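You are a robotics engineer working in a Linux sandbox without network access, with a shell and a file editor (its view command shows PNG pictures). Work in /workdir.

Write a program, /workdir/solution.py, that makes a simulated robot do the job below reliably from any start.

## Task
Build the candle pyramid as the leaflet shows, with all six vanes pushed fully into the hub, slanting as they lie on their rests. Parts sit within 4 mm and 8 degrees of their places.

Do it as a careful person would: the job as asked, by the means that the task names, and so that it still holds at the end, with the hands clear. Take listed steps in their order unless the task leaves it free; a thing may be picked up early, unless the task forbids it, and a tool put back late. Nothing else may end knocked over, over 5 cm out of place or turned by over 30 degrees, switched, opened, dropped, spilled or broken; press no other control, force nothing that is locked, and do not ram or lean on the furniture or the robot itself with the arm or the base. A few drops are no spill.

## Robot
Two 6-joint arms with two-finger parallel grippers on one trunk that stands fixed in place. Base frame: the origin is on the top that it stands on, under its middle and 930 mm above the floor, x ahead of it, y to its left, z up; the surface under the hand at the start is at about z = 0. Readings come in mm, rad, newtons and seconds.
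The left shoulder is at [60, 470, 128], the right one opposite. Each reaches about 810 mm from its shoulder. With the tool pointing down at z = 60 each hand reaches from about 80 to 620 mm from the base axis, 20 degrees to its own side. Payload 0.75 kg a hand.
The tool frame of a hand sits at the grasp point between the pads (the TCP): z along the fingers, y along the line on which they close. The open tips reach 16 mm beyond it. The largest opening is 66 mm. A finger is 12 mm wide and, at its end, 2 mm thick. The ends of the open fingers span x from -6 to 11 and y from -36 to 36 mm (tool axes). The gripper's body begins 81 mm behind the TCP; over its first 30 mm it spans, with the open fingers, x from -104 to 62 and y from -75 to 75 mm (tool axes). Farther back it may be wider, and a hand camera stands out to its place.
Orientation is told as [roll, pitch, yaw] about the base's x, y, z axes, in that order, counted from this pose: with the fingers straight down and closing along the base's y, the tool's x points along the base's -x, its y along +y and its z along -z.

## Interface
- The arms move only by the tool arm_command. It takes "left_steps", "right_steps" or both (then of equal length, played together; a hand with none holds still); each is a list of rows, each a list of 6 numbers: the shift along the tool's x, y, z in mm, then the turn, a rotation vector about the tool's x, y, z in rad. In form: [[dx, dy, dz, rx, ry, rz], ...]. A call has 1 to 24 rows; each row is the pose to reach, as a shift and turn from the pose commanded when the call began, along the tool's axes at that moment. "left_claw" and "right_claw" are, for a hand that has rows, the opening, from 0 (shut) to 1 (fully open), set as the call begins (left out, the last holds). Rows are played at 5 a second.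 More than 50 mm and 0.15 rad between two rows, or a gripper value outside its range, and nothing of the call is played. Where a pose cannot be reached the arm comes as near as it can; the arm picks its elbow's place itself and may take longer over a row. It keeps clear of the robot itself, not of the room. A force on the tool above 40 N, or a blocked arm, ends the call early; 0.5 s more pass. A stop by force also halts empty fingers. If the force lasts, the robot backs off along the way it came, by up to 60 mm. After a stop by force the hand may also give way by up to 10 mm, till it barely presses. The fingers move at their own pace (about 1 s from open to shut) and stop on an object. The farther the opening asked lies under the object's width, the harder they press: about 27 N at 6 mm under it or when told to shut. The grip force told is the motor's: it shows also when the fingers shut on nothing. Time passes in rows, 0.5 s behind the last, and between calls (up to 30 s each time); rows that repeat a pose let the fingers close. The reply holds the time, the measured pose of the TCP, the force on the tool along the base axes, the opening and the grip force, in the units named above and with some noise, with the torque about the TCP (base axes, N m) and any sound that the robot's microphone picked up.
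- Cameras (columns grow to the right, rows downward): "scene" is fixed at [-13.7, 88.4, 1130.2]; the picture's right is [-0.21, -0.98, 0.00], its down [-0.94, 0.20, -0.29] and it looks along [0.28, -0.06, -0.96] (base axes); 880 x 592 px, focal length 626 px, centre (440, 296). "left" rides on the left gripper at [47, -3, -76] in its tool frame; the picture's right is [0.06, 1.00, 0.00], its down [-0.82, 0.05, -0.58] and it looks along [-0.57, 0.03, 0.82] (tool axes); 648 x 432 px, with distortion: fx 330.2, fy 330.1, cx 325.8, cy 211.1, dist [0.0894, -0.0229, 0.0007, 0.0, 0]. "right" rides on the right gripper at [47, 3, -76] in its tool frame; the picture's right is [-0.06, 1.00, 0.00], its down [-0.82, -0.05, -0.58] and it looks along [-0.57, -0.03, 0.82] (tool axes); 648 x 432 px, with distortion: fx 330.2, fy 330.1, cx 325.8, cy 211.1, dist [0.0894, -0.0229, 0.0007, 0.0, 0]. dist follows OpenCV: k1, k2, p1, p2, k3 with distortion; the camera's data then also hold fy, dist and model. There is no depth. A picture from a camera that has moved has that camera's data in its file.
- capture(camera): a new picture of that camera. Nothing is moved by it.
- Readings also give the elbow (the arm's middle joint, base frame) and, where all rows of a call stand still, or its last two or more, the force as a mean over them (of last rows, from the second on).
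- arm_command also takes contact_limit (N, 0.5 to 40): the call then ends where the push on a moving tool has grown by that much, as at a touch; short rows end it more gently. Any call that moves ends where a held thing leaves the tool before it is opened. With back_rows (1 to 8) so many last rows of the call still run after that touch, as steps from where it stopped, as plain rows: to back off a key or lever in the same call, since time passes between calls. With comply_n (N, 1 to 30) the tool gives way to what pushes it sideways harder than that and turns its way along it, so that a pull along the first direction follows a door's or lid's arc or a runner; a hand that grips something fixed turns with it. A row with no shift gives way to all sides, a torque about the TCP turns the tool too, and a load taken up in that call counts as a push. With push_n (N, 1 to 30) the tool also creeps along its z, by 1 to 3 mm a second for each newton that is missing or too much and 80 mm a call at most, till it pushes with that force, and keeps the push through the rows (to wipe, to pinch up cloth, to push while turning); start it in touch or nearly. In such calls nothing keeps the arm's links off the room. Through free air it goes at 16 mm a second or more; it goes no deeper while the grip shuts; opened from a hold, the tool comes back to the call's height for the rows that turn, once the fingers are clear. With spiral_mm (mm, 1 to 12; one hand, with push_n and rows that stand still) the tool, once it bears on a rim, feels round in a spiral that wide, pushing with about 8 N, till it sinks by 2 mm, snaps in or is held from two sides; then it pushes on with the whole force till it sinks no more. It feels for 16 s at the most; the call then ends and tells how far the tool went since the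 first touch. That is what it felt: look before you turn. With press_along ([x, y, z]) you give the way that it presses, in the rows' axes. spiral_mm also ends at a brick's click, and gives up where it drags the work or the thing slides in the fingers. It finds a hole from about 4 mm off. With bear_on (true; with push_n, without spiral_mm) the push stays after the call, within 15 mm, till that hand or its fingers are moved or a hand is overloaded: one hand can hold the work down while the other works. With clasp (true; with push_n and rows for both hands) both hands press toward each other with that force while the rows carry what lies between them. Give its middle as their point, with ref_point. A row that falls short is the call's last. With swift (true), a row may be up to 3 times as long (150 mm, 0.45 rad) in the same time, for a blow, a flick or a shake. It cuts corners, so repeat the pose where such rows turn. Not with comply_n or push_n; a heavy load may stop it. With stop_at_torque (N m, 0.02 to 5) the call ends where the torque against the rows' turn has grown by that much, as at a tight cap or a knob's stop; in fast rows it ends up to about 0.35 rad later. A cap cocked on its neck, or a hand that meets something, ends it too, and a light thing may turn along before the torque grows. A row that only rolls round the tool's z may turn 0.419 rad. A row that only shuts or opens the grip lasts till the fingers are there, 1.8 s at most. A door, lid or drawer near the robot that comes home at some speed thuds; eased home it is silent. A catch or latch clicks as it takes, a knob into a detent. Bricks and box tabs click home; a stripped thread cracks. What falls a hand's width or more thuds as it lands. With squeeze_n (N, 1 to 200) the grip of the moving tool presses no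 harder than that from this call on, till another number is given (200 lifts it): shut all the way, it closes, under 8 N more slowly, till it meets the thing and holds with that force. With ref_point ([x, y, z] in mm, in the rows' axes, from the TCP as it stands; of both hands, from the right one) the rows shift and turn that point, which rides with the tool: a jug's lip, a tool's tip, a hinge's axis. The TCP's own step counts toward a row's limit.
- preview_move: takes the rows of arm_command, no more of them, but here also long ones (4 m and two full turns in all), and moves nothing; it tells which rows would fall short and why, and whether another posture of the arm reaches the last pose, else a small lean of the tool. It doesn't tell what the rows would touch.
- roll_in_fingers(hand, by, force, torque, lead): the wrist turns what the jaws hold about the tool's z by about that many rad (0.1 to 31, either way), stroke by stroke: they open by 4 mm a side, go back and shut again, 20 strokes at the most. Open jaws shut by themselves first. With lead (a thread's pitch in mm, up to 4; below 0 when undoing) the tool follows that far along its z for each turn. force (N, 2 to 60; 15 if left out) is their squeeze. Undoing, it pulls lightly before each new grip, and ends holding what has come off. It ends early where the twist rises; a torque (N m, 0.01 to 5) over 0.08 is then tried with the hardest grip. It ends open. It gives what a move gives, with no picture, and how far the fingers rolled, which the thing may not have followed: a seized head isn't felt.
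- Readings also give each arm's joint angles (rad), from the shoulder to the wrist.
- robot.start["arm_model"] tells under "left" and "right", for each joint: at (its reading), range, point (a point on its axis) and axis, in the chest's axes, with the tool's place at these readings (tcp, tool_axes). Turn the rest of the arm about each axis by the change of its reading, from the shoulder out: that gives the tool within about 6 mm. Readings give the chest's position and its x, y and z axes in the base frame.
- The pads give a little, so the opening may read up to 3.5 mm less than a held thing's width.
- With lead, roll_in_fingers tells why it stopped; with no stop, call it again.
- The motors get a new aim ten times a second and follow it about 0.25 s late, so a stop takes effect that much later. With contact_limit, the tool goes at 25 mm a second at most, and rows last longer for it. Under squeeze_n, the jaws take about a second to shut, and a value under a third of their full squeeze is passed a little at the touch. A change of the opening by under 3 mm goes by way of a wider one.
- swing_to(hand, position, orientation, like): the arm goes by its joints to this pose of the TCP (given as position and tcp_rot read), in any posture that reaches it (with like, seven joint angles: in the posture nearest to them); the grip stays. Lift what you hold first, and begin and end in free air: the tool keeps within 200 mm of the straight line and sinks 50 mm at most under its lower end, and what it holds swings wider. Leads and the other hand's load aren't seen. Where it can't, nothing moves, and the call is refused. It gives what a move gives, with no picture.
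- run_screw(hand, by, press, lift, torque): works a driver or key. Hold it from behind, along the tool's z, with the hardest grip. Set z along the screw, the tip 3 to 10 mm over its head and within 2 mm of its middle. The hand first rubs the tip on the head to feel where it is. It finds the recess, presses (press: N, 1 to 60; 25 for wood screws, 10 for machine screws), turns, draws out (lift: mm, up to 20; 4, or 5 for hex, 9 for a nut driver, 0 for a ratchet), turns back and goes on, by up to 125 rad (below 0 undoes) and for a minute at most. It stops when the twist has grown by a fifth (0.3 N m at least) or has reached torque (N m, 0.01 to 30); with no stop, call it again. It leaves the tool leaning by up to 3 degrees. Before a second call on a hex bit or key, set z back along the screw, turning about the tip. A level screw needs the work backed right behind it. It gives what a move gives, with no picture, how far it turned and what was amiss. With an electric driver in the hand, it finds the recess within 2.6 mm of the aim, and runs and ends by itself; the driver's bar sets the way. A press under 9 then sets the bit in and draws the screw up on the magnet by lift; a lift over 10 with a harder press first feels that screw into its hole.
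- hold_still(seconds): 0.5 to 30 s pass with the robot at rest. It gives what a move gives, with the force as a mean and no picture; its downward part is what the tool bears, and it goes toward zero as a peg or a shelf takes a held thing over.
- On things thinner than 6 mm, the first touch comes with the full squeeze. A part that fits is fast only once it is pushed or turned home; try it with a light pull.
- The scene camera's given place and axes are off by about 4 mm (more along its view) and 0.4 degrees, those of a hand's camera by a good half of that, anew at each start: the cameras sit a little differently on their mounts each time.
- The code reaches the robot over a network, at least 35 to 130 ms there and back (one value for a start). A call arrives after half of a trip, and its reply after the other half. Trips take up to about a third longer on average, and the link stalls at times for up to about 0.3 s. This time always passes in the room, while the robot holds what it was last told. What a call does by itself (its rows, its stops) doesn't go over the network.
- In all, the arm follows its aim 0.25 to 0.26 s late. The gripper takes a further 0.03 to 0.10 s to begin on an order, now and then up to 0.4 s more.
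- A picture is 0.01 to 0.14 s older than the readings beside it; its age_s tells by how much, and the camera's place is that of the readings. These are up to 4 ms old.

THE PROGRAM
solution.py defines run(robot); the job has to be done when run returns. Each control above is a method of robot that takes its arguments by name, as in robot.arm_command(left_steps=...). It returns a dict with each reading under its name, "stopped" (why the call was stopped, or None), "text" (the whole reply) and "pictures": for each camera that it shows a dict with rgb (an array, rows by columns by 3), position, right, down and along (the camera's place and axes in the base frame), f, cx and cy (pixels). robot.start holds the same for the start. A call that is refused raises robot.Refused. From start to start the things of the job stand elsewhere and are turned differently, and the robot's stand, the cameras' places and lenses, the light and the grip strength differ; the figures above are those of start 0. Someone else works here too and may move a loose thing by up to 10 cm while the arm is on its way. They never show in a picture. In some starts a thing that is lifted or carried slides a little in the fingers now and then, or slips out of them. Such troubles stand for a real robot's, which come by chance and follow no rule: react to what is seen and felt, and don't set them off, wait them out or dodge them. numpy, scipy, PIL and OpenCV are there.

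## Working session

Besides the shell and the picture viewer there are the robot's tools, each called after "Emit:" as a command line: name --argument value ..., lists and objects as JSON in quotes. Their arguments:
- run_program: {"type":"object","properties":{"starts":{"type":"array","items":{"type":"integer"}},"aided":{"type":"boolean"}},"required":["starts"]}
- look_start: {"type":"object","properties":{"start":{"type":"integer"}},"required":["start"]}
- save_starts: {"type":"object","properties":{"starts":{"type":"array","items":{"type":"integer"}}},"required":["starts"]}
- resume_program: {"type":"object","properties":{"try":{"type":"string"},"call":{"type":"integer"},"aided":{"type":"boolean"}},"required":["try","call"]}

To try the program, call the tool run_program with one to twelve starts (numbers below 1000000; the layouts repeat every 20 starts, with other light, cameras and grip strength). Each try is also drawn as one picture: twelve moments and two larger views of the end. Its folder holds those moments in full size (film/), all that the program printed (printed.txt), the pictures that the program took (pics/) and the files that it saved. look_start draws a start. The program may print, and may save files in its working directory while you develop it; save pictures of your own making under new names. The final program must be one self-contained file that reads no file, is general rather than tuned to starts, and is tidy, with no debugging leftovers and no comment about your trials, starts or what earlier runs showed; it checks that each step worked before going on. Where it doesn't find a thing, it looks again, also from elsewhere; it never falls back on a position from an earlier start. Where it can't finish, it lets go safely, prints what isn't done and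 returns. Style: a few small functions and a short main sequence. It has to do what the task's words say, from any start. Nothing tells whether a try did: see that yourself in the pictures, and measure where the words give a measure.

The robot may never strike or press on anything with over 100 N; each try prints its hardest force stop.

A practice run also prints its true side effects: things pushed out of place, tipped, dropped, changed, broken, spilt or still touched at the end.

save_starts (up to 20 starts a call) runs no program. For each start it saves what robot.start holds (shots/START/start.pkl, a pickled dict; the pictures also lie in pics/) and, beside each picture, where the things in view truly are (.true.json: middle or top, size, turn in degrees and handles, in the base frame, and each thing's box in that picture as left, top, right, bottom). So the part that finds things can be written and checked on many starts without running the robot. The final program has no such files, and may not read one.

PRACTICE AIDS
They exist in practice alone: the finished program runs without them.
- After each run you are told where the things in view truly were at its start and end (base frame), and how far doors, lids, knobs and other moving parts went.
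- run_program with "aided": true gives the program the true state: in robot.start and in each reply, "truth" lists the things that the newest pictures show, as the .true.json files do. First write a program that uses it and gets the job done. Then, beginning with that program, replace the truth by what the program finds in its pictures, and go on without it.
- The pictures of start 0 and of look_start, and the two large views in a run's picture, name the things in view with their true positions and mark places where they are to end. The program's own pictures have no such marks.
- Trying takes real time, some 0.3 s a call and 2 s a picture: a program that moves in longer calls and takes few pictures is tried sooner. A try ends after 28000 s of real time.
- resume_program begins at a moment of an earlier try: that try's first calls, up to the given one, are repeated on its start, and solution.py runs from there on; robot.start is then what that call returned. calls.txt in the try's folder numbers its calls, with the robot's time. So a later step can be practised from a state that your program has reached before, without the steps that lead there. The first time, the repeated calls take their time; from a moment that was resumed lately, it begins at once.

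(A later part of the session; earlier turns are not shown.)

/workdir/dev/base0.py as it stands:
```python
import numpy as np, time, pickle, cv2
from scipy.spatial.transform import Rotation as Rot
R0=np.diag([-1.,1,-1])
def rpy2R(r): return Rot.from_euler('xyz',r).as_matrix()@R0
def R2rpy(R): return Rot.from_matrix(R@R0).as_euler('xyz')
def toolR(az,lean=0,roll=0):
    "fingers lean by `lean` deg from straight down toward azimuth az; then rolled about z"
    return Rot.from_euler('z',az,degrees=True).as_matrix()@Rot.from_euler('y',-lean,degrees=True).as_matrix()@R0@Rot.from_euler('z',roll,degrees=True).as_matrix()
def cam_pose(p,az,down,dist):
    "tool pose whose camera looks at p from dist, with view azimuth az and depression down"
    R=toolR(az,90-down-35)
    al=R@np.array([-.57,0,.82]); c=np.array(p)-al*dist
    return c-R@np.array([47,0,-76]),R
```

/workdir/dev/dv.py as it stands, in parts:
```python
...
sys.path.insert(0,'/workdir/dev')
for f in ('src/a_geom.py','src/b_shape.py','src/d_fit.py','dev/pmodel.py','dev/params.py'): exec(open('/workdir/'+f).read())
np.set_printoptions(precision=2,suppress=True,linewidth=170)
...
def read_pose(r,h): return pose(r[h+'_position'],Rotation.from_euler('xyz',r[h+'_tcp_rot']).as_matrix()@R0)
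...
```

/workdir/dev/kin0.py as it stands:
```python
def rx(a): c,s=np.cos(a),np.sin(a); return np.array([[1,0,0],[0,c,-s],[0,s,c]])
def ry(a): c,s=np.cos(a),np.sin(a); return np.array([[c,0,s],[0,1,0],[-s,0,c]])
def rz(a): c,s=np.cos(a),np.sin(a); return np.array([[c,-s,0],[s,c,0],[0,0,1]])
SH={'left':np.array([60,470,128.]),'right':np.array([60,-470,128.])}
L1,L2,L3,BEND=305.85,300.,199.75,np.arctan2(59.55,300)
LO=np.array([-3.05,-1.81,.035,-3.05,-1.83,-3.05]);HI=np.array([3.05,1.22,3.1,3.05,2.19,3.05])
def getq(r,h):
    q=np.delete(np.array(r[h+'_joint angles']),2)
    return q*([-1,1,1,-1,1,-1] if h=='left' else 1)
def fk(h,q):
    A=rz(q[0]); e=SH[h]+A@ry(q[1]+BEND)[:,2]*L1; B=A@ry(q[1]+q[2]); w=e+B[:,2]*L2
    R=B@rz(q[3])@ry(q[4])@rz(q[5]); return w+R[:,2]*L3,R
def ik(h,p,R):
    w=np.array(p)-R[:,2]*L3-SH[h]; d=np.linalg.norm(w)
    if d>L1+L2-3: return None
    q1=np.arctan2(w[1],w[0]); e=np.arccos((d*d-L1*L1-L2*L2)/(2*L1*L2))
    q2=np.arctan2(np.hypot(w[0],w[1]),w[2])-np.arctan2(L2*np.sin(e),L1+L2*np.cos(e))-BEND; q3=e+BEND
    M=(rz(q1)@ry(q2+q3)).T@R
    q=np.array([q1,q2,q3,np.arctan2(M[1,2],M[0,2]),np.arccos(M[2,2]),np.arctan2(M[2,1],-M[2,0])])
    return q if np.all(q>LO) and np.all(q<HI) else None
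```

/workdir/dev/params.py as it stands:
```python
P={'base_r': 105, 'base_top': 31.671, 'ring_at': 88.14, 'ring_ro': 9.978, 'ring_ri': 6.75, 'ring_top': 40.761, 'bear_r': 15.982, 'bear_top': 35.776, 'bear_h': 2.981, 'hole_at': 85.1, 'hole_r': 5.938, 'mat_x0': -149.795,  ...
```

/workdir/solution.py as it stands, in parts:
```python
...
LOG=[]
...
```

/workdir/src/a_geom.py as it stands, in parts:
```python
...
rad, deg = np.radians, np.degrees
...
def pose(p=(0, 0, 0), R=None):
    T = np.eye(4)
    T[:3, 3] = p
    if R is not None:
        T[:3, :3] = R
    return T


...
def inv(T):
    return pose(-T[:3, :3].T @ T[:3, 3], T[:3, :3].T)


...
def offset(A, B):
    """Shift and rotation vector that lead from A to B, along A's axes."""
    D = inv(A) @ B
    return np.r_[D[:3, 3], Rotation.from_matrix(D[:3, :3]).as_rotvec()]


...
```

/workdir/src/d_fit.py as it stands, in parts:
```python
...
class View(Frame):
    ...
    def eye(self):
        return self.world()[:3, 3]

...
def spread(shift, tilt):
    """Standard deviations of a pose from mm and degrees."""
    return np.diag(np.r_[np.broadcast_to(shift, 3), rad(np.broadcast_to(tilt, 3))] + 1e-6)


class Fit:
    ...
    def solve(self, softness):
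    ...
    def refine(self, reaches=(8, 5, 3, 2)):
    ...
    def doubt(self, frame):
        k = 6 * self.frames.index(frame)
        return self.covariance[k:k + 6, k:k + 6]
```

View /tmp/a.png

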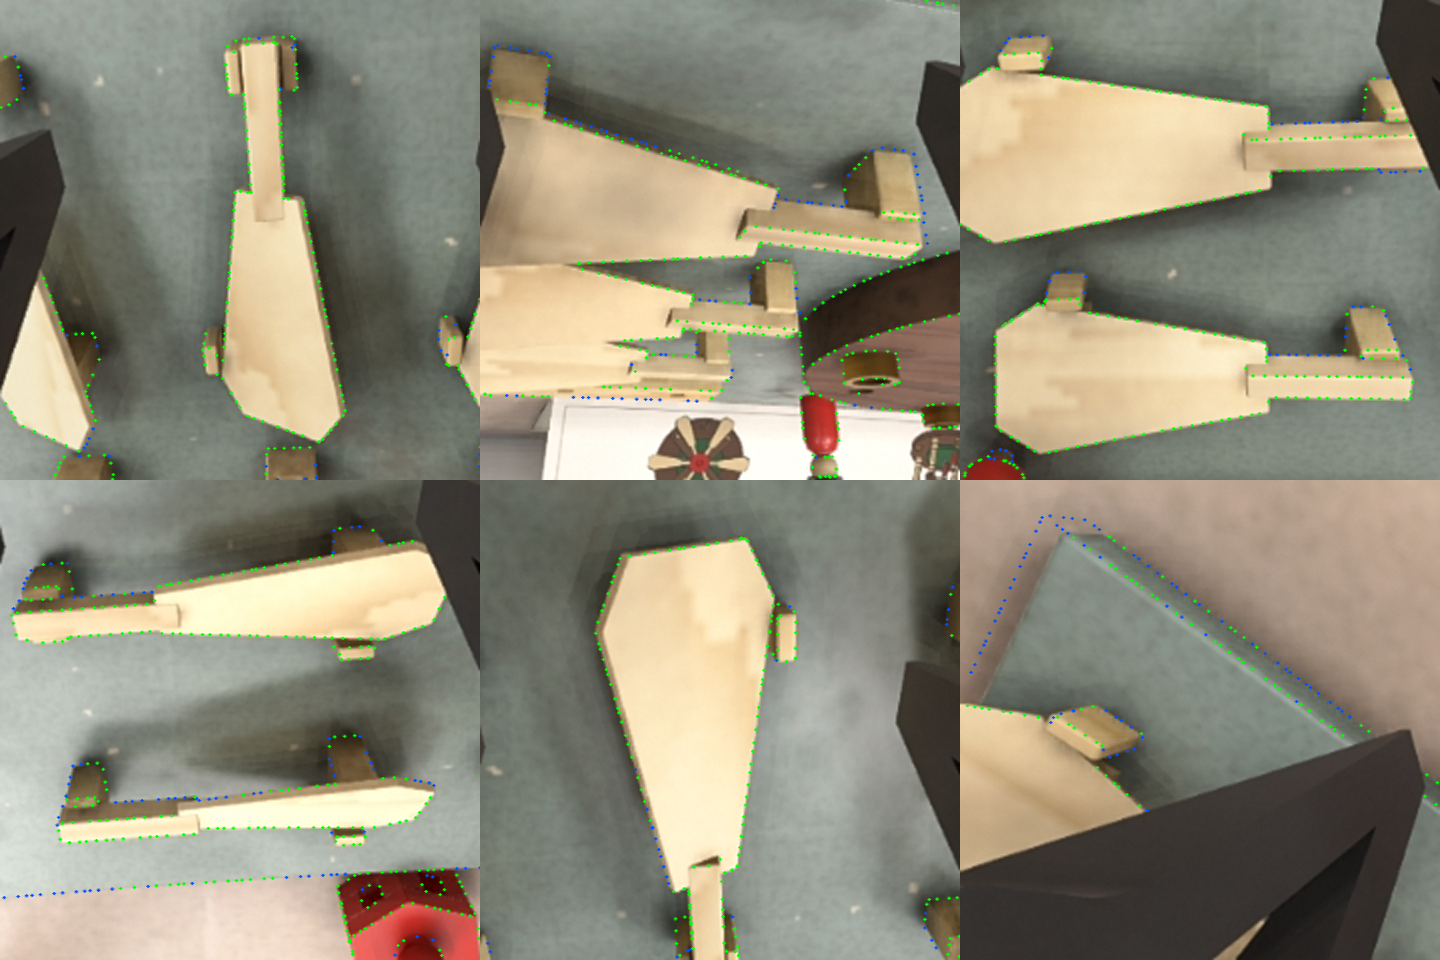

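```bash
cd /workdir; python3 - <<'EOF'
exec(open('dev/params.py').read())
P.update(base_top=32,ring_at=88,ring_ro=10,ring_ri=6.8,ring_top=41,bear_r=16,bear_top=36,bear_h=3.1,hole_at=85,hole_r=6,mat_x0=-150,mat_x1=215,mat_y0=-375,mat_y1=375,mat_z=11,pr_x0=-110,pr_x1=110,pr_y0=330,pr_y1=360,pr_top=25.8,sr_x0=115,sr_x1=145,sr_y0=-270,sr_y1=-110,sr_top=23.9,cr_l=100,cr_w=13,cr_c=6,cr_at=85,cox=0,coy=0,coc=0,tt_z1=23.4,tt_at=38,tt_r=55.9,hub_h=22,voz=0,s_z1=10)
open('dev/params.py','w').write('P='+repr(P)+'\n')
EOF
cat > dev/t5.py <<'EOF'
__name__='x'
exec(open('/workdir/dev/t3.py').read())
exec(open('/workdir/dev/kin0.py').read())
out=[]
for F,e in zip(fits,L):
    F.refine((3,2)); h=e['h']; q=getq(e['r'],h); hand=F.frames[0]
    K=lambda q: pose(fk(h,q)[0],fk(h,q)[1])
    J=np.array([offset(K(q),K(q+1e-6*d))/1e-6 for d in np.eye(6)]).T
    o=offset(F.prior[0],hand.T); dq=np.linalg.solve(J,o); C=np.linalg.inv(J)@F.doubt(hand)@np.linalg.inv(J).T
    lag=q-e['r'].get('qcmd',q)
    print(h[0],'q',np.round(deg(q)),'dq',deg(dq),'sd',deg(np.sqrt(np.diag(C))),'lag',np.round(deg(lag),1))
    out.append((h,q,o,F.doubt(hand),lag,J))
pickle.dump(out,open('/tmp/kin.pkl','wb'))
EOF
export OMP_NUM_THREADS=1 OPENBLAS_NUM_THREADS=1; python3 dev/t5.py
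```

```text
right (np.float64(0.9695121951219512), 1113) [-2.17  1.74 -3.21 -0.   -0.01  0.  ] [0.07 0.06 0.06 0.   0.   0.  ]
left (np.float64(0.966321243523316), 746) [-2.31 -1.01  1.06  0.    0.    0.  ] [0.09 0.07 0.05 0.   0.   0.  ]
r q [64. 31. 68. -0. 83.  5.] dq [-0.86  0.21 -0.58  0.72  1.99 -0.37] sd [0.02 0.03 0.05 0.03 0.05 0.04] lag [-0.1  0.5  1.  -0.2  0.   0.6]
r q [70. 28. 65.  0. 89. 40.] dq [-0.94  0.11 -0.4   0.77  1.83 -0.46] sd [0.04 0.04 0.08 0.05 0.07 0.05] lag [-0.2  2.   1.   0.2  0.  -0.3]
r q [ 59.  27.  67.   0.  88. -31.] dq [-1.    0.47 -0.9   0.85  2.17 -0.51] sd [0.03 0.04 0.07 0.03 0.06 0.04] lag [ 0.2  1.9  0.2  0.  -0.1  0.2]
r q [ 69.  44.  40.   5. 100.  70.] dq [-0.77  0.2  -0.66  0.64  2.02 -0.27] sd [0.03 0.11 0.21 0.06 0.14 0.04] lag [-0.2  0.7  1.  -0.2 -0.3 -0.4]
r q [ 66.   7. 107.  -3.  48.   8.] dq [-1.14  0.18 -0.42  1.26  1.87 -1.06] sd [0.03 0.02 0.03 0.06 0.04 0.07] lag [ 0.4  1.6 -0.2  0.2  0.6  0.1]
r q [ 61.  43.  46.  -4.  95. -60.] dq [-0.85  0.63 -1.35  0.72  2.38 -0.34] sd [0.02 0.08 0.14 0.04 0.1  0.04] lag [ 0.3  0.6  0.8 -0.1  0.2  0.2]
r q [ 68.  -7. 127.  -8.  32.  14.] dq [-1.56  0.11 -0.2   2.36  1.5  -2.35] sd [0.03 0.02 0.03 0.09 0.05 0.1 ] lag [-0.2  1.2  0.  -0.6  0.3  0.5]
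r q [66.  7. 86. -1. 83.  6.] dq [-1.2   0.1  -0.33  0.93  1.77 -0.7 ] sd [0.04 0.03 0.07 0.05 0.07 0.06] lag [ 0.4  0.3  1.3 -0.3 -0.2  0.3]
r q [84. 25. 64. -9. 91. 74.] dq [-0.89 -0.38  0.27  0.69  1.48 -0.44] sd [0.03 0.08 0.12 0.05 0.09 0.04] lag [-0.3  0.7  0.7  0.2  0.3 -0.5]
r q [ 51.   8.  88.   6.  78. -40.] dq [-1.13  0.56 -0.84  0.97  2.17 -0.74] sd [0.04 0.04 0.07 0.04 0.06 0.05] lag [ 0.4  1.6 -0.1 -0.3  0.2  0.3]
r q [ 55.  12. 105.  -3.  68. -33.] dq [-1.11  0.29 -0.58  0.76  1.84 -0.63] sd [0.02 0.03 0.04 0.03 0.05 0.04] lag [-0.2  0.3  0.2 -0.2 -0.1 -0.1]
r q [ 59.  12. 105.   5.  67.  56.] dq [-1.02  0.26 -0.54  0.73  1.9  -0.6 ] sd [0.02 0.03 0.05 0.04 0.05 0.05] lag [-0.3  0.5  0.9 -0.1 -0.1 -0.6]
r q [ 60.  -1. 122.  -3.  50.  18.] dq [-1.42  0.27 -0.45  1.22  1.74 -1.32] sd [0.03 0.02 0.02 0.05 0.04 0.07] lag [-0.3  1.1  0.1  0.2 -0.   0.4]
r q [ 54.  12. 103.  -5.  67. -79.] dq [-1.02  0.43 -0.73  0.73  1.92 -0.57] sd [0.03 0.05 0.07 0.05 0.08 0.06] lag [ 0.2  0.3  1.2  0.2 -0.2  0.2]
r q [ 57.  13. 100.  10.  67.  98.] dq [-0.93  0.39 -0.74  0.68  2.06 -0.43] sd [0.02 0.04 0.05 0.03 0.05 0.05] lag [-0.4  0.5  0.8 -0.2  0.3 -0.6]
r q [  57.   13.   99.   -9.   63. -120.] dq [-0.99  0.48 -0.84  0.76  2.06 -0.56] sd [0.05 0.05 0.08 0.08 0.09 0.07] lag [ 0.3  0.4 -0.   0.2  0.2 -0.2]
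r q [ 57.  13.  99.   6.  60. 144.] dq [-0.84  0.41 -0.8   0.57  2.09 -0.33] sd [0.05 0.06 0.08 0.08 0.08 0.08] lag [-0.3  0.3  0.2 -0.2  0.   0.1]
r q [ 89.   3. 131. -42.  44. 100.] dq [-1.43 -0.18  0.32  0.05  0.85 -0.2 ] sd [0.02 0.03 0.04 0.07 0.06 0.06] lag [-0.3  0.2 -0.   0.5  0.  -0.3]
r q [ 42.  21.  85.   1.  69. -18.] dq [-0.79  0.54 -0.95  0.78  1.99 -0.36] sd [0.03 0.03 0.05 0.05 0.06 0.06] lag [ 0.3  0.5  0.1 -0.3  0.   0.2]
r q [ 42.  20.  93.  16.  47. -36.] dq [-0.9   0.64 -1.12  1.16  2.45 -0.6 ] sd [0.03 0.04 0.05 0.06 0.07 0.07] lag [-0.1  0.6 -0.3 -0.2  0.7  0.1]
r q [ 61. -24. 156.  25.  28. -49.] dq [-2.37  0.38 -0.35  2.67  2.4  -3.47] sd [0.1  0.04 0.02 0.18 0.08 0.24] lag [-0.1  0.2 -0.  -0.5  0.   0.2]
r q [ 73.  -4. 129.   5.  65.  26.] dq [-1.55  0.01 -0.28  0.8   2.1  -1.18] sd [0.11 0.06 0.07 0.12 0.1  0.2 ] lag [-0.4  0.2 -0.1  0.   0.   0.1]
r q [32. -7. 95. -0. 93. 33.] dq [-1.26  0.78 -0.84  0.98  1.71 -0.82] sd [0.16 0.22 0.35 0.11 0.3  0.19] lag [0. 0. 0. 0. 0. 0.]
r q [32. -7. 95. -0. 93. 33.] dq [-1.2   0.62 -0.62  0.89  1.51 -0.76] sd [0.15 0.2  0.3  0.11 0.26 0.17] lag [0. 0. 0. 0. 0. 0.]
r q [32. -7. 95. -0. 93. 33.] dq [-1.2   0.69 -0.72  0.92  1.65 -0.75] sd [0.15 0.19 0.29 0.1  0.26 0.17] lag [0. 0. 0. 0. 0. 0.]
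r q [32. -7. 95. -0. 93. 33.] dq [-1.16  0.62 -0.64  0.88  1.6  -0.71] sd [0.16 0.19 0.28 0.12 0.25 0.18] lag [0. 0. 0. 0. 0. 0.]
r q [32. -7. 95. -0. 93. 33.] dq [-1.19  0.88 -0.98  0.92  1.89 -0.71] sd [0.14 0.24 0.37 0.1  0.32 0.17] lag [0. 0. 0. 0. 0. 0.]
l q [-59.  -0.  92.  -0.  89.  -0.] dq [ 0.34 -0.91  0.9  -2.19 -1.34  5.02] sd [0.07 0.05 0.1  0.05 0.09 0.08] lag [ 0.3  0.2  1.  -0.   0.1 -0.2]
l q [-69.   7.  88.  -0.  86. -38.] dq [ 0.22 -0.84  0.92 -2.17 -1.53  4.97] sd [0.05 0.05 0.09 0.05 0.07 0.07] lag [ 0.1  0.3  1.1 -0.1  0.   0.6]
l q [-49.   6.  86.   0.  90.  40.] dq [ 0.5  -0.89  0.95 -2.15 -1.28  5.23] sd [0.05 0.06 0.11 0.04 0.09 0.06] lag [-0.3  1.3  1.1  0.1 -0.2 -0.5]
l q [-59. -35. 129.  -0.  67.   1.] dq [ 0.07 -0.94  0.48 -2.02 -0.85  4.78] sd [0.09 0.05 0.08 0.07 0.08 0.11] lag [ 0.4  0.4  0.3  0.  -0.   0.7]
l q [-60.  26.  61.   0. 110.   0.] dq [ 0.47 -1.15  1.61 -2.34 -1.83  5.12] sd [0.04 0.08 0.14 0.04 0.1  0.05] lag [0.  0.6 0.8 0.1 0.  0.2]
l q [-69.  22.  66.  -5.  96. -69.] dq [ 0.29 -0.97  1.22 -2.13 -1.8   4.9 ] sd [0.04 0.08 0.13 0.05 0.1  0.05] lag [0.2 1.8 0.  0.2 0.2 0.6]
l q [-50.  22.  66.   5.  96.  70.] dq [ 0.48 -1.04  1.45 -2.08 -1.64  5.13] sd [0.04 0.08 0.13 0.05 0.1  0.05] lag [-0.3  1.7  0.3 -0.   0.1 -0.3]
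l q [-27.   5.  92.   6.  92.  33.] dq [ 0.81 -0.96  1.14 -2.25 -1.5   5.5 ] sd [0.05 0.06 0.07 0.04 0.06 0.07] lag [-0.2  1.2  0.1  0.1  0.1  0.4]
l q [-34.   5.  92.  -5.  92. -34.] dq [ 0.62 -1.04  1.2  -2.19 -1.6   5.38] sd [0.06 0.07 0.08 0.05 0.07 0.08] lag [0.3 1.1 0.4 0.3 0.2 0.5]
l q [-24.  13.  81.  10.  86.  95.] dq [ 0.66 -0.86  1.04 -1.96 -1.38  5.34] sd [0.02 0.06 0.1  0.03 0.08 0.03] lag [-0.3  0.4  1.   0.1  0.1 -0.3]
l q [-23. -31. 122.  -4.  87.  68.] dq [ 0.84 -0.9   0.56 -2.03 -0.82  5.59] sd [0.04 0.04 0.05 0.02 0.05 0.05] lag [-0.3  0.7  0.   0.3 -0.   0.4]
l q [-63. -32. 123.  -0.  90. -33.] dq [-0.13 -0.95  0.5  -2.18 -1.05  4.56] sd [0.09 0.04 0.06 0.04 0.05 0.09] lag [ 0.5  0.7  0.2 -0.1  0.   0.5]
l q [-30. -11. 107.   0.  86. 105.] dq [ 0.65 -0.9   0.86 -1.99 -1.26  5.36] sd [0.04 0.05 0.07 0.03 0.06 0.04] lag [-0.4  0.3  1.   0.2 -0.1 -0.6]
l q [  9. -12. 115. -10.  81. 101.] dq [ 1.25 -0.75  0.63 -1.87 -1.02  5.88] sd [0.02 0.04 0.04 0.02 0.04 0.03] lag [-0.3  0.9  0.2  0.1 -0.   0.4]
l q [ 20.  -8. 135. -48.  57. 108.] dq [ 1.43 -0.58  0.68 -1.81 -0.75  5.83] sd [0.03 0.05 0.05 0.07 0.05 0.08] lag [-0.1  0.2 -0.2  0.6  0.3 -0.6]
```

```bash
cd /workdir; cat > dev/t6.py <<'EOF'
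exec(open('/workdir/dev/dv.py').read())
exec(open('/workdir/dev/kin0.py').read())
D=pickle.load(open('/tmp/kin.pkl','rb'))
def feats(h,q,J,lag):
    p,R=fk(h,q); f={}
    f['off']=(J*rad(1),3)
    f['basep']=(np.vstack([R.T,np.zeros((3,3))]),5)
    f['baser']=(np.array([np.r_[R.T@np.cross(a,p-SH[h]),R.T@a] for a in (X,Y)]).T*rad(1),1)
    f['toolp']=(np.eye(6)[:,:3],3); f['toolr']=(np.eye(6)[:,3:5]*rad(1),.5)
    A=rz(q[0]); u=A@ry(q[1]+BEND)[:,2]; v=A@ry(q[1]+q[2])[:,2]; w=R[:,2]; rr=A[:,0]
    f['len']=(np.array([np.r_[R.T@a,0,0,0] for a in (u,v)]).T,2)
    t3=v@rr*1+w@rr*.25; t2=u@rr*1.6+t3
    f['grav']=(np.c_[J[:,1]*t2,J[:,2]*t3,J[:,3]*(np.cross(w,-Z)@v),J[:,4]*(np.cross(w,-Z)@(R@J[3:,4]))]*rad(1),1)
    f['back']=(J*np.clip(deg(lag-rad(np.array([0,1,.5,0,0,0])))/.2,-1,1)*rad(1),.3)
    f['scale']=(J*(q-[0,0,1.5,0,1.3,0])*rad(1),.5)
    return f
for h in ('right','left'):
  for use in (['off'],['off','basep'],['off','basep','toolp'],['off','basep','baser'],['off','basep','grav'],['off','basep','baser','toolp','toolr','len'],['off','basep','baser','toolp','toolr','len','grav'],['off','basep','baser','toolp','toolr','len','grav','back'],['off','basep','baser','toolp','toolr','len','grav','scale']):
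    d=[x for x in D if x[0]==h and abs(x[4]).max()>0]
    Fs=[feats(h,q,J,lag) for _,q,o,C,lag,J in d]
    A=[np.hstack([f[k][0] for k in use]) for f in Fs]; sig=np.concatenate([[Fs[0][k][1]]*Fs[0][k][0].shape[1] for k in use])
    H=np.diag(1/sig**2.);g=0
    for a,x in zip(A,d):
        Wi=np.linalg.inv(x[3]+spread(.2,.05)**2); H=H+a.T@Wi@a; g=g+a.T@Wi@x[2]
    th=np.linalg.solve(H,g); res=np.array([x[2]-a@th for a,x in zip(A,d)]); res[:,3:]=deg(res[:,3:])
    print(h,'+'.join(use),'rms',res.std(0),'\n     ',th)
EOF
python3 dev/t6.py
```

```text
right off rms [0.92 1.   0.59 0.21 0.09 0.05] 
      [-0.94  0.21 -0.48  0.74  1.87 -0.45]
right off+basep rms [0.23 0.31 0.33 0.07 0.08 0.05] 
      [-0.23 -0.15 -0.13  0.74  1.91  0.23  5.79 -0.96 -0.9 ]
right off+basep+toolp rms [0.2  0.29 0.32 0.07 0.08 0.05] 
      [-0.21 -0.15 -0.1   0.74  1.88  0.25  6.08 -0.88 -0.49  0.26  0.16  0.26]
right off+basep+baser rms [0.2  0.26 0.28 0.08 0.08 0.04] 
      [-0.18 -0.05 -0.11  0.6   1.89  0.3   5.82 -0.94 -0.77  0.17  0.11]
right off+basep+grav rms [0.22 0.3  0.33 0.07 0.08 0.05] 
      [-0.22 -0.13 -0.08  0.75  1.91  0.23  5.77 -1.16 -0.9   0.01 -0.1  -0.26  0.18]
right off+basep+baser+toolp+toolr+len rms [0.17 0.23 0.27 0.07 0.07 0.04] 
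      [-0.19 -0.08 -0.11  0.6   1.92  0.3   5.79 -0.93 -0.59  0.11  0.09  0.29  0.03  0.4  -0.11 -0.04  0.38  0.12]
right off+basep+baser+toolp+toolr+len+grav rms [0.18 0.21 0.27 0.07 0.07 0.04] 
      [-0.19 -0.15  0.04  0.6   1.92  0.3   5.83 -0.91 -0.41  0.08  0.1   0.29  0.03  0.41 -0.11 -0.05  0.16  0.14  0.03 -0.18 -0.05  0.14]
right off+basep+baser+toolp+toolr+len+grav+back rms [0.17 0.21 0.26 0.07 0.06 0.04] 
      [-0.18 -0.16  0.11  0.59  1.94  0.3   5.81 -0.92 -0.57  0.08  0.11  0.28  0.03  0.34 -0.11 -0.05  0.14  0.08  0.04 -0.29 -0.08  0.08  0.    0.02 -0.01  0.01  0.02  0.  ]
right off+basep+baser+toolp+toolr+len+grav+scale rms [0.17 0.2  0.27 0.07 0.07 0.03] 
      [-0.15 -0.29  0.11  0.6   1.92  0.31  5.8  -1.08 -0.55  0.05  0.11  0.31  0.04  0.27 -0.11 -0.04  0.16  0.33  0.11 -0.25  0.21  0.06 -0.03 -0.13 -0.03  0.19 -0.07 -0.01]
left off rms [1.17 0.99 1.32 0.04 0.11 0.04] 
      [ 0.58 -0.85  0.9  -2.15 -1.37  5.32]
left off+basep rms [0.22 0.27 0.34 0.04 0.05 0.04] 
      [ 0.67 -0.11  0.16 -2.07 -1.41  5.37 -4.26  2.24  0.77]
left off+basep+toolp rms [0.2  0.19 0.28 0.04 0.06 0.04] 
      [ 0.64 -0.14  0.16 -2.07 -1.36  5.33 -3.55  1.9   0.02  0.56 -0.41 -0.61]
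left off+basep+baser rms [0.1  0.25 0.27 0.04 0.08 0.05] 
      [ 0.64 -0.17 -0.02 -1.95 -1.26  5.33 -4.61  2.09  0.24 -0.04  0.22]
left off+basep+grav rms [0.17 0.24 0.23 0.04 0.07 0.04] 
      [ 0.68  0.06  0.81 -2.09 -1.23  5.38 -4.41  2.36  0.03 -0.09 -0.86  0.12  0.18]
left off+basep+baser+toolp+toolr+len rms [0.12 0.15 0.2  0.04 0.04 0.04] 
      [ 0.63 -0.13  0.1  -1.98 -1.35  5.33 -4.    1.87  0.24 -0.06  0.04  0.39 -0.12 -0.38  0.15  0.04 -0.26  0.04]
left off+basep+baser+toolp+toolr+len+grav rms [0.11 0.15 0.19 0.04 0.04 0.05] 
      [ 0.64 -0.13  0.27 -1.99 -1.33  5.33 -4.03  1.91  0.54 -0.07  0.02  0.36 -0.1  -0.04  0.16  0.05 -0.3   0.09  0.01 -0.18  0.09  0.16]
left off+basep+baser+toolp+toolr+len+grav+back rms [0.11 0.14 0.19 0.04 0.04 0.04] 
      [ 0.64 -0.12  0.25 -1.99 -1.33  5.34 -4.07  1.87  0.61 -0.07  0.02  0.45 -0.12  0.01  0.16  0.05 -0.3   0.11  0.01 -0.17  0.04  0.17  0.02 -0.    0.    0.01  0.    0.01]
left off+basep+baser+toolp+toolr+len+grav+scale rms [0.09 0.14 0.18 0.04 0.03 0.04] 
      [ 0.64 -0.15  0.38 -1.99 -1.33  5.34 -4.04  1.85  0.56 -0.06  0.02  0.41 -0.09 -0.12  0.16  0.05 -0.42  0.13  0.01 -0.3   0.7   0.2   0.    0.02  0.02  0.46  0.01  0.01]
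```

```bash
cd /workdir
cat > dev/t7.py <<'EOF'
exec(open('/workdir/dev/dv.py').read())
exec(open('/workdir/dev/kin0.py').read())
L=pickle.load(open('runs/004_start17/log.pkl','rb'))
rows=[]
for e in L:
    r=e['r'];h=e['h']
    if 'qcmd' not in r or e['tag']=='grip': continue
    q=getq(r,h); K=lambda q: pose(*fk(h,q))
    J=np.array([offset(K(q),K(q+1e-6*d))/1e-6 for d in np.eye(6)]).T; R=K(q)[:3,:3]
    tau=J.T@np.r_[R.T@r[h+'_wrist_force']/1000,R.T@r[h+'_moment']]
    A=rz(q[0]); u=A@ry(q[1]+BEND)[:,2]; v=A@ry(q[1]+q[2])[:,2]; w=R[:,2]; rr=A[:,0]
    rows.append((h,tau,deg(q-r['qcmd']),[u@rr,v@rr,w@rr,R[:,0]@rr,np.cross(w,-Z)@v,np.cross(w,-Z)@(R@J[3:,4])],offset(K(q),read_pose(r,h))))
for h in ('right','left'):
    d=[x for x in rows if x[0]==h]; tau=np.array([x[1] for x in d]); lag=np.array([x[2] for x in d]); G=np.array([x[3] for x in d])
    print(h,'fk check',np.abs([x[4] for x in d]).max(0))
    for j,cols in enumerate([[],[0,1,2],[1,2],[4],[5],[]]):
        A=np.c_[tau[:,j],G[:,cols]]; c=np.linalg.lstsq(A,lag[:,j],rcond=None)[0]
        print(' j',j,c,'res',(lag[:,j]-A@c).std().round(3),'tau',np.sort(tau[:,j]))
EOF
python3 dev/t7.py
```

```text
right fk check [0.58 0.53 0.68 0.   0.   0.  ]
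 j 0 [0.27] res 0.261 tau [-0.6  -0.49 -0.38 -0.3  -0.3  -0.28 -0.27 -0.24 -0.23 -0.12 -0.1  -0.06 -0.05  0.06  0.08  0.14  0.34  0.37  0.47  0.5   0.68  0.79]
 j 1 [0.1  0.5  0.5  1.02] res 0.508 tau [-1.96 -1.9  -1.54 -1.27 -1.18 -0.95 -0.78 -0.77 -0.72 -0.56 -0.49 -0.24  0.    0.1   0.21  0.78  0.91  1.1   1.12  1.83  2.08  2.19]
 j 2 [ 0.13  0.52 -0.68] res 0.234 tau [-3.86 -3.56 -3.19 -2.68 -2.27 -1.99 -1.9  -1.73 -1.57 -1.51 -1.23 -0.96 -0.71 -0.65  1.25  1.4   3.24  3.24  3.45  3.68  4.06  4.6 ]
 j 3 [0.29 1.37] res 0.182 tau [-0.4  -0.25 -0.21 -0.2  -0.16 -0.15 -0.11 -0.1  -0.07 -0.06 -0.01  0.03  0.04  0.1   0.11  0.16  0.17  0.19  0.24  0.25  0.4   0.43]
 j 4 [0.04 1.08] res 0.189 tau [-2.98 -2.14 -1.93 -1.5  -1.21 -0.63 -0.56 -0.49 -0.44 -0.43 -0.33 -0.16 -0.06  0.04  0.08  0.85  1.73  1.73  1.88  2.54  2.57  3.58]
 j 5 [3.25] res 0.225 tau [-0.13 -0.12 -0.11 -0.11 -0.09 -0.06 -0.06 -0.04 -0.02 -0.01  0.03  0.03  0.04  0.05  0.05  0.05  0.06  0.07  0.09  0.1   0.1   0.14]
left fk check [0.34 0.54 0.58 0.   0.   0.  ]
 j 0 [0.69] res 0.21 tau [-0.28 -0.21 -0.19 -0.17 -0.15 -0.13 -0.02  0.01  0.02  0.06  0.17  0.25  0.27  0.37  0.78]
 j 1 [-0.41  0.61  0.74 -0.91] res 0.379 tau [-0.79 -0.74 -0.47 -0.22 -0.16 -0.08 -0.04 -0.    0.36  0.37  0.55  0.78  0.79  0.95  1.32]
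 j 2 [0.16 0.55 0.18] res 0.199 tau [-3.57 -2.88 -2.86 -2.44 -2.16 -1.77 -1.4  -1.    0.02  0.3   2.61  3.    3.03  3.1   3.29]
 j 3 [-0.19  1.02] res 0.105 tau [-0.38 -0.37 -0.34 -0.1  -0.1  -0.06 -0.03 -0.    0.    0.05  0.1   0.26  0.28  0.32  0.33]
 j 4 [-0.01 -0.38] res 0.104 tau [-2.54 -2.16 -1.86 -1.44 -1.23 -1.07 -0.99 -0.6  -0.33  0.09  1.31  1.76  1.85  2.06  2.09]
 j 5 [3.77] res 0.168 tau [-0.15 -0.14 -0.13 -0.11 -0.11 -0.08  0.06  0.08  0.09  0.1   0.11  0.12  0.13  0.14  0.14]
```

```bash
cd /workdir; cat src/a_geom.py dev/base0.py dev/kin0.py > solution.py; cat >> solution.py <<'EOF'
def run(robot):
    h='right'; LOG=[]
    K=lambda q: pose(*fk(h,q))
    robot.swing_to(hand='left',position=[300,450,300],orientation=[0,0,0])
    for p,R in (([300,-30,200],toolR(60,20)),([250,-250,120],toolR(0,0))):
        q=ik(h,p,R); cmd=K(q)
        r=robot.swing_to(hand=h,position=p,orientation=[float(x) for x in R2rpy(R)])
        def log(tag,r):
            m=ik(h,r[h+'_position'],rpy2R(r[h+'_tcp_rot'])); LOG.append((tag,r['time'],q.copy(),m,getq(r,h),r[h+'_wrist_force'],r[h+'_moment']))
        log('swing',r)
        def to(qs,tag):
            nonlocal cmd,q
            r=robot.arm_command(right_steps=[offset(cmd,K(x)).tolist() for x in qs]); q=qs[-1]; cmd=K(q); log(tag,r)
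        log('hold',robot.hold_still(seconds=1)); log('hold',robot.hold_still(seconds=3))
        d=rad([.1,.2,.2,.1,.1,.2])
        for s in (1,-1):
            for i in range(13): to([q+s*d],'step%d'%s)
            log('hold',robot.hold_still(seconds=2))
        for s in (1,-1,1,-1):
            to([q+s*d*15],'big%d'%s); log('hold',robot.hold_still(seconds=.5))
        for s in (1,-1):
            to([q+s*d*15*(i+1)/6 for i in range(6)],'ramp%d'%s); log('hold',robot.hold_still(seconds=.5))
    pickle.dump(LOG,open('log.pkl','wb'))
EOF
```

```text
(no output)
```

Emit:
run_program --starts '[17,3]'

```text
start 17: the program crashed; ended at 34 s after 33 calls; force stops 0; side effects: none; picture: runs/005_start17/film.png
truly, at the start (base frame, mm): green turntable middle [240.0, 245.0, 94.0], turned -90.0 degrees; carol singer middle [442.0, -8.0, 42.0], turned -49.0 degrees; carol singer middle [260.0, -384.0, 30.0], turned -173.0 degrees; carol singer middle [402.0, -212.0, 42.0], turned 157.0 degrees; turned pillar middle [220.0, 385.0, 81.0], turned -90.0 degrees; turned pillar middle [280.0, 385.0, 81.0], turned -90.0 degrees; turned pillar middle [340.0, 385.0, 81.0], turned -90.0 degrees; turned pillar middle [400.0, 385.0, 81.0], turned -90.0 degrees; roof cross middle [422.0, 255.0, 18.0], turned -45.0 degrees; vane hub middle [133.0, -205.0, 20.0], turned -20.0 degrees; pyramid vane middle [209.0, -145.0, 30.0], turned -91.0 degrees; pyramid vane middle [209.0, -277.0, 30.0], turned -91.0 degrees; pyramid vane middle [279.0, -145.0, 30.0], turned -91.0 degrees; pyramid vane middle [279.0, -277.0, 30.0], turned -91.0 degrees; pyramid vane middle [349.0, -145.0, 30.0], turned -91.0 degrees; pyramid vane middle [349.0, -277.0, 30.0], turned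 -91.0 degrees
truly, at the end (base frame, mm): green turntable middle [240.0, 245.0, 94.0], turned -90.0 degrees; carol singer middle [442.0, -8.0, 42.0], turned -49.0 degrees; carol singer middle [402.0, -212.0, 42.0], turned 157.0 degrees; turned pillar middle [220.0, 385.0, 81.0], turned -90.0 degrees; turned pillar middle [280.0, 385.0, 81.0], turned -90.0 degrees; turned pillar middle [340.0, 385.0, 81.0], turned -90.0 degrees; turned pillar middle [400.0, 385.0, 81.0], turned -90.0 degrees; roof cross middle [422.0, 255.0, 18.0], turned -45.0 degrees; vane hub middle [133.0, -205.0, 20.0], turned -20.0 degrees; pyramid vane middle [209.0, -145.0, 30.0], turned -91.0 degrees; pyramid vane middle [209.0, -277.0, 30.0], turned -91.0 degrees; pyramid vane middle [279.0, -145.0, 30.0], turned -91.0 degrees; pyramid vane middle [279.0, -277.0, 30.0], turned -91.0 degrees; pyramid vane middle [349.0, -145.0, 30.0], turned -91.0 degrees; pyramid vane middle [349.0, -277.0, 30.0], turned -91.0 degrees; pyramid base middle [310.0, 40.0, 27.0], turned -90.0 degrees
Traceback (most recent call last):
  File "solution.py", line 134, in run
    to([q+s*d*15],'big%d'%s); log('hold',robot.hold_still(seconds=.5))
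    ~~^^^^^^^^^^^^^^^^^^^^^^
  File "solution.py", line 127, in to
    r=robot.arm_command(right_steps=[offset(cmd,K(x)).tolist() for x in qs]); q=qs[-1]; cmd=K(q); log(tag,r)
Refused: row 1 steps farther than a row can; nothing moved

start 3: the program crashed; ended at 36 s after 33 calls; force stops 0; side effects: none; picture: runs/005_start3/film.png
truly, at the start (base frame, mm): green turntable middle [115.0, 219.0, 79.0], turned 13.0 degrees; carol singer middle [146.0, 86.0, 30.0], turned 136.0 degrees; carol singer middle [386.0, -128.0, 22.0], turned 86.0 degrees; carol singer middle [444.0, -58.0, 42.0], turned 84.0 degrees; turned pillar middle [220.0, 385.0, 81.0], turned -90.0 degrees; turned pillar middle [280.0, 385.0, 81.0], turned -90.0 degrees; turned pillar middle [340.0, 385.0, 81.0], turned -90.0 degrees; turned pillar middle [400.0, 385.0, 81.0], turned -90.0 degrees; roof cross middle [422.0, 255.0, 18.0], turned -45.0 degrees; vane hub middle [447.0, -366.0, 20.0], turned 15.0 degrees; pyramid vane middle [209.0, -145.0, 30.0], turned -91.0 degrees; pyramid vane middle [209.0, -277.0, 30.0], turned -91.0 degrees; pyramid vane middle [279.0, -145.0, 30.0], turned -91.0 degrees; pyramid vane middle [279.0, -277.0, 30.0], turned -91.0 degrees; pyramid vane middle [349.0, -145.0, 30.0], turned -90.0 degrees; pyramid vane middle [349.0, -277.0, 30.0], turned -91.0 degrees
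truly, at the end (base frame, mm): green turntable middle [115.0, 219.0, 79.0], turned 13.0 degrees; carol singer middle [146.0, 86.0, 30.0], turned 136.0 degrees; carol singer middle [386.0, -128.0, 22.0], turned 86.0 degrees; carol singer middle [444.0, -58.0, 42.0], turned 84.0 degrees; turned pillar middle [220.0, 385.0, 81.0], turned -90.0 degrees; turned pillar middle [280.0, 385.0, 81.0], turned -90.0 degrees; turned pillar middle [340.0, 385.0, 81.0], turned -90.0 degrees; turned pillar middle [400.0, 385.0, 81.0], turned -90.0 degrees; roof cross middle [422.0, 255.0, 18.0], turned -45.0 degrees; vane hub middle [447.0, -366.0, 20.0], turned 15.0 degrees; pyramid vane middle [209.0, -145.0, 30.0], turned -91.0 degrees; pyramid vane middle [209.0, -277.0, 30.0], turned -91.0 degrees; pyramid vane middle [279.0, -145.0, 30.0], turned -91.0 degrees; pyramid vane middle [349.0, -145.0, 30.0], turned -90.0 degrees; pyramid vane middle [349.0, -277.0, 30.0], turned -91.0 degrees; pyramid base middle [310.0, 40.0, 27.0], turned -90.0 degrees
Traceback (most recent call last):
  File "solution.py", line 134, in run
    to([q+s*d*15],'big%d'%s); log('hold',robot.hold_still(seconds=.5))
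    ~~^^^^^^^^^^^^^^^^^^^^^^
  File "solution.py", line 127, in to
    r=robot.arm_command(right_steps=[offset(cmd,K(x)).tolist() for x in qs]); q=qs[-1]; cmd=K(q); log(tag,r)
Refused: row 1 steps farther than a row can; nothing moved
```

```bash
cd /workdir; ls -la --time-style=full-iso runs/005*/log.pkl runs/006*/log.pkl solution.py; python3 - <<'EOF'
import pickle,numpy as np,glob
np.set_printoptions(precision=2,suppress=True,linewidth=170,formatter={'float':lambda x:'%5.2f'%x})
fs=sorted(glob.glob('runs/00[56]*/log.pkl'))
L=pickle.load(open(fs[0],'rb')); n=len(L)//2
for tag,t,q,m,mq,F,M in L[:n]: print('%-7s %5.1f'%(tag,t),'meas',np.degrees(m-L[0][2]),'lag',np.degrees(m-q),np.array(F))
for f in fs:
  L=pickle.load(open(f,'rb'))
  for part in (L[:n],L[n:]):
    print(f)
    for i in (14,15,28,29,31,33,35,37,39,41): print('  %-7s'%part[i][0],np.degrees(part[i][3]-part[i][2]))
EOF
```

```text
-rw-r--r-- 1 agent agent 4837 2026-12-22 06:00:52.780109965 +0000 solution.pyls: cannot access 'runs/005*/log.pkl': No such file or directory
ls: cannot access 'runs/006*/log.pkl': No such file or directory
Traceback (most recent call last):
  File "<stdin>", line 4, in <module>
IndexError: list index out of range
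```

```bash
cd /workdir; sed -i 's/s\*d\*15/s*d*10/g' solution.py
```

```text
(no output)
```

Emit:
run_program --starts '[17,3]'

```text
start 17: the program ran to its end; ended at 91 s after 87 calls; force stops 0; side effects: none; picture: runs/006_start17/film.png
truly, at the start (base frame, mm): green turntable middle [240.0, 245.0, 94.0], turned -90.0 degrees; carol singer middle [442.0, -8.0, 42.0], turned -49.0 degrees; carol singer middle [260.0, -384.0, 30.0], turned -173.0 degrees; carol singer middle [402.0, -212.0, 42.0], turned 157.0 degrees; turned pillar middle [220.0, 385.0, 81.0], turned -90.0 degrees; turned pillar middle [280.0, 385.0, 81.0], turned -90.0 degrees; turned pillar middle [340.0, 385.0, 81.0], turned -90.0 degrees; turned pillar middle [400.0, 385.0, 81.0], turned -90.0 degrees; roof cross middle [422.0, 255.0, 18.0], turned -45.0 degrees; vane hub middle [133.0, -205.0, 20.0], turned -20.0 degrees; pyramid vane middle [209.0, -145.0, 30.0], turned -91.0 degrees; pyramid vane middle [209.0, -277.0, 30.0], turned -91.0 degrees; pyramid vane middle [279.0, -145.0, 30.0], turned -91.0 degrees; pyramid vane middle [279.0, -277.0, 30.0], turned -91.0 degrees; pyramid vane middle [349.0, -145.0, 30.0], turned -91.0 degrees; pyramid vane middle [349.0, -277.0, 30.0], turned -91.0 degrees
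truly, at the end (base frame, mm): green turntable middle [240.0, 245.0, 94.0], turned -90.0 degrees; carol singer middle [442.0, -8.0, 42.0], turned -49.0 degrees; carol singer middle [260.0, -384.0, 30.0], turned -173.0 degrees; carol singer middle [402.0, -212.0, 42.0], turned 157.0 degrees; turned pillar middle [220.0, 385.0, 81.0], turned -90.0 degrees; turned pillar middle [280.0, 385.0, 81.0], turned -90.0 degrees; turned pillar middle [340.0, 385.0, 81.0], turned -90.0 degrees; turned pillar middle [400.0, 385.0, 81.0], turned -90.0 degrees; roof cross middle [422.0, 255.0, 18.0], turned -45.0 degrees; vane hub middle [133.0, -205.0, 20.0], turned -20.0 degrees; pyramid vane middle [209.0, -145.0, 30.0], turned -91.0 degrees; pyramid vane middle [209.0, -277.0, 30.0], turned -91.0 degrees; pyramid vane middle [279.0, -145.0, 30.0], turned -91.0 degrees; pyramid vane middle [279.0, -277.0, 30.0], turned -91.0 degrees; pyramid vane middle [349.0, -145.0, 30.0], turned -91.0 degrees; pyramid vane middle [349.0, -277.0, 30.0], turned -91.0 degrees

start 3: the program ran to its end; ended at 97 s after 87 calls; force stops 0; side effects: none; picture: runs/006_start3/film.png
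truly, at the start (base frame, mm): green turntable middle [115.0, 219.0, 79.0], turned 13.0 degrees; carol singer middle [146.0, 86.0, 30.0], turned 136.0 degrees; carol singer middle [386.0, -128.0, 22.0], turned 86.0 degrees; carol singer middle [444.0, -58.0, 42.0], turned 84.0 degrees; turned pillar middle [220.0, 385.0, 81.0], turned -90.0 degrees; turned pillar middle [280.0, 385.0, 81.0], turned -90.0 degrees; turned pillar middle [340.0, 385.0, 81.0], turned -90.0 degrees; turned pillar middle [400.0, 385.0, 81.0], turned -90.0 degrees; roof cross middle [422.0, 255.0, 18.0], turned -45.0 degrees; vane hub middle [447.0, -366.0, 20.0], turned 15.0 degrees; pyramid vane middle [209.0, -145.0, 30.0], turned -91.0 degrees; pyramid vane middle [209.0, -277.0, 30.0], turned -91.0 degrees; pyramid vane middle [279.0, -145.0, 30.0], turned -91.0 degrees; pyramid vane middle [279.0, -277.0, 30.0], turned -91.0 degrees; pyramid vane middle [349.0, -145.0, 30.0], turned -90.0 degrees; pyramid vane middle [349.0, -277.0, 30.0], turned -91.0 degrees
truly, at the end (base frame, mm): green turntable middle [115.0, 219.0, 79.0], turned 13.0 degrees; carol singer middle [146.0, 86.0, 30.0], turned 136.0 degrees; carol singer middle [386.0, -128.0, 22.0], turned 86.0 degrees; carol singer middle [444.0, -58.0, 42.0], turned 84.0 degrees; turned pillar middle [220.0, 385.0, 81.0], turned -90.0 degrees; turned pillar middle [280.0, 385.0, 81.0], turned -90.0 degrees; turned pillar middle [340.0, 385.0, 81.0], turned -90.0 degrees; turned pillar middle [400.0, 385.0, 81.0], turned -90.0 degrees; roof cross middle [422.0, 255.0, 18.0], turned -45.0 degrees; vane hub middle [447.0, -366.0, 20.0], turned 15.0 degrees; pyramid vane middle [209.0, -145.0, 30.0], turned -91.0 degrees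; pyramid vane middle [209.0, -277.0, 30.0], turned -91.0 degrees; pyramid vane middle [279.0, -145.0, 30.0], turned -91.0 degrees; pyramid vane middle [279.0, -277.0, 30.0], turned -91.0 degrees; pyramid vane middle [349.0, -145.0, 30.0], turned -90.0 degrees; pyramid vane middle [349.0, -277.0, 30.0], turned -91.0 degrees
```

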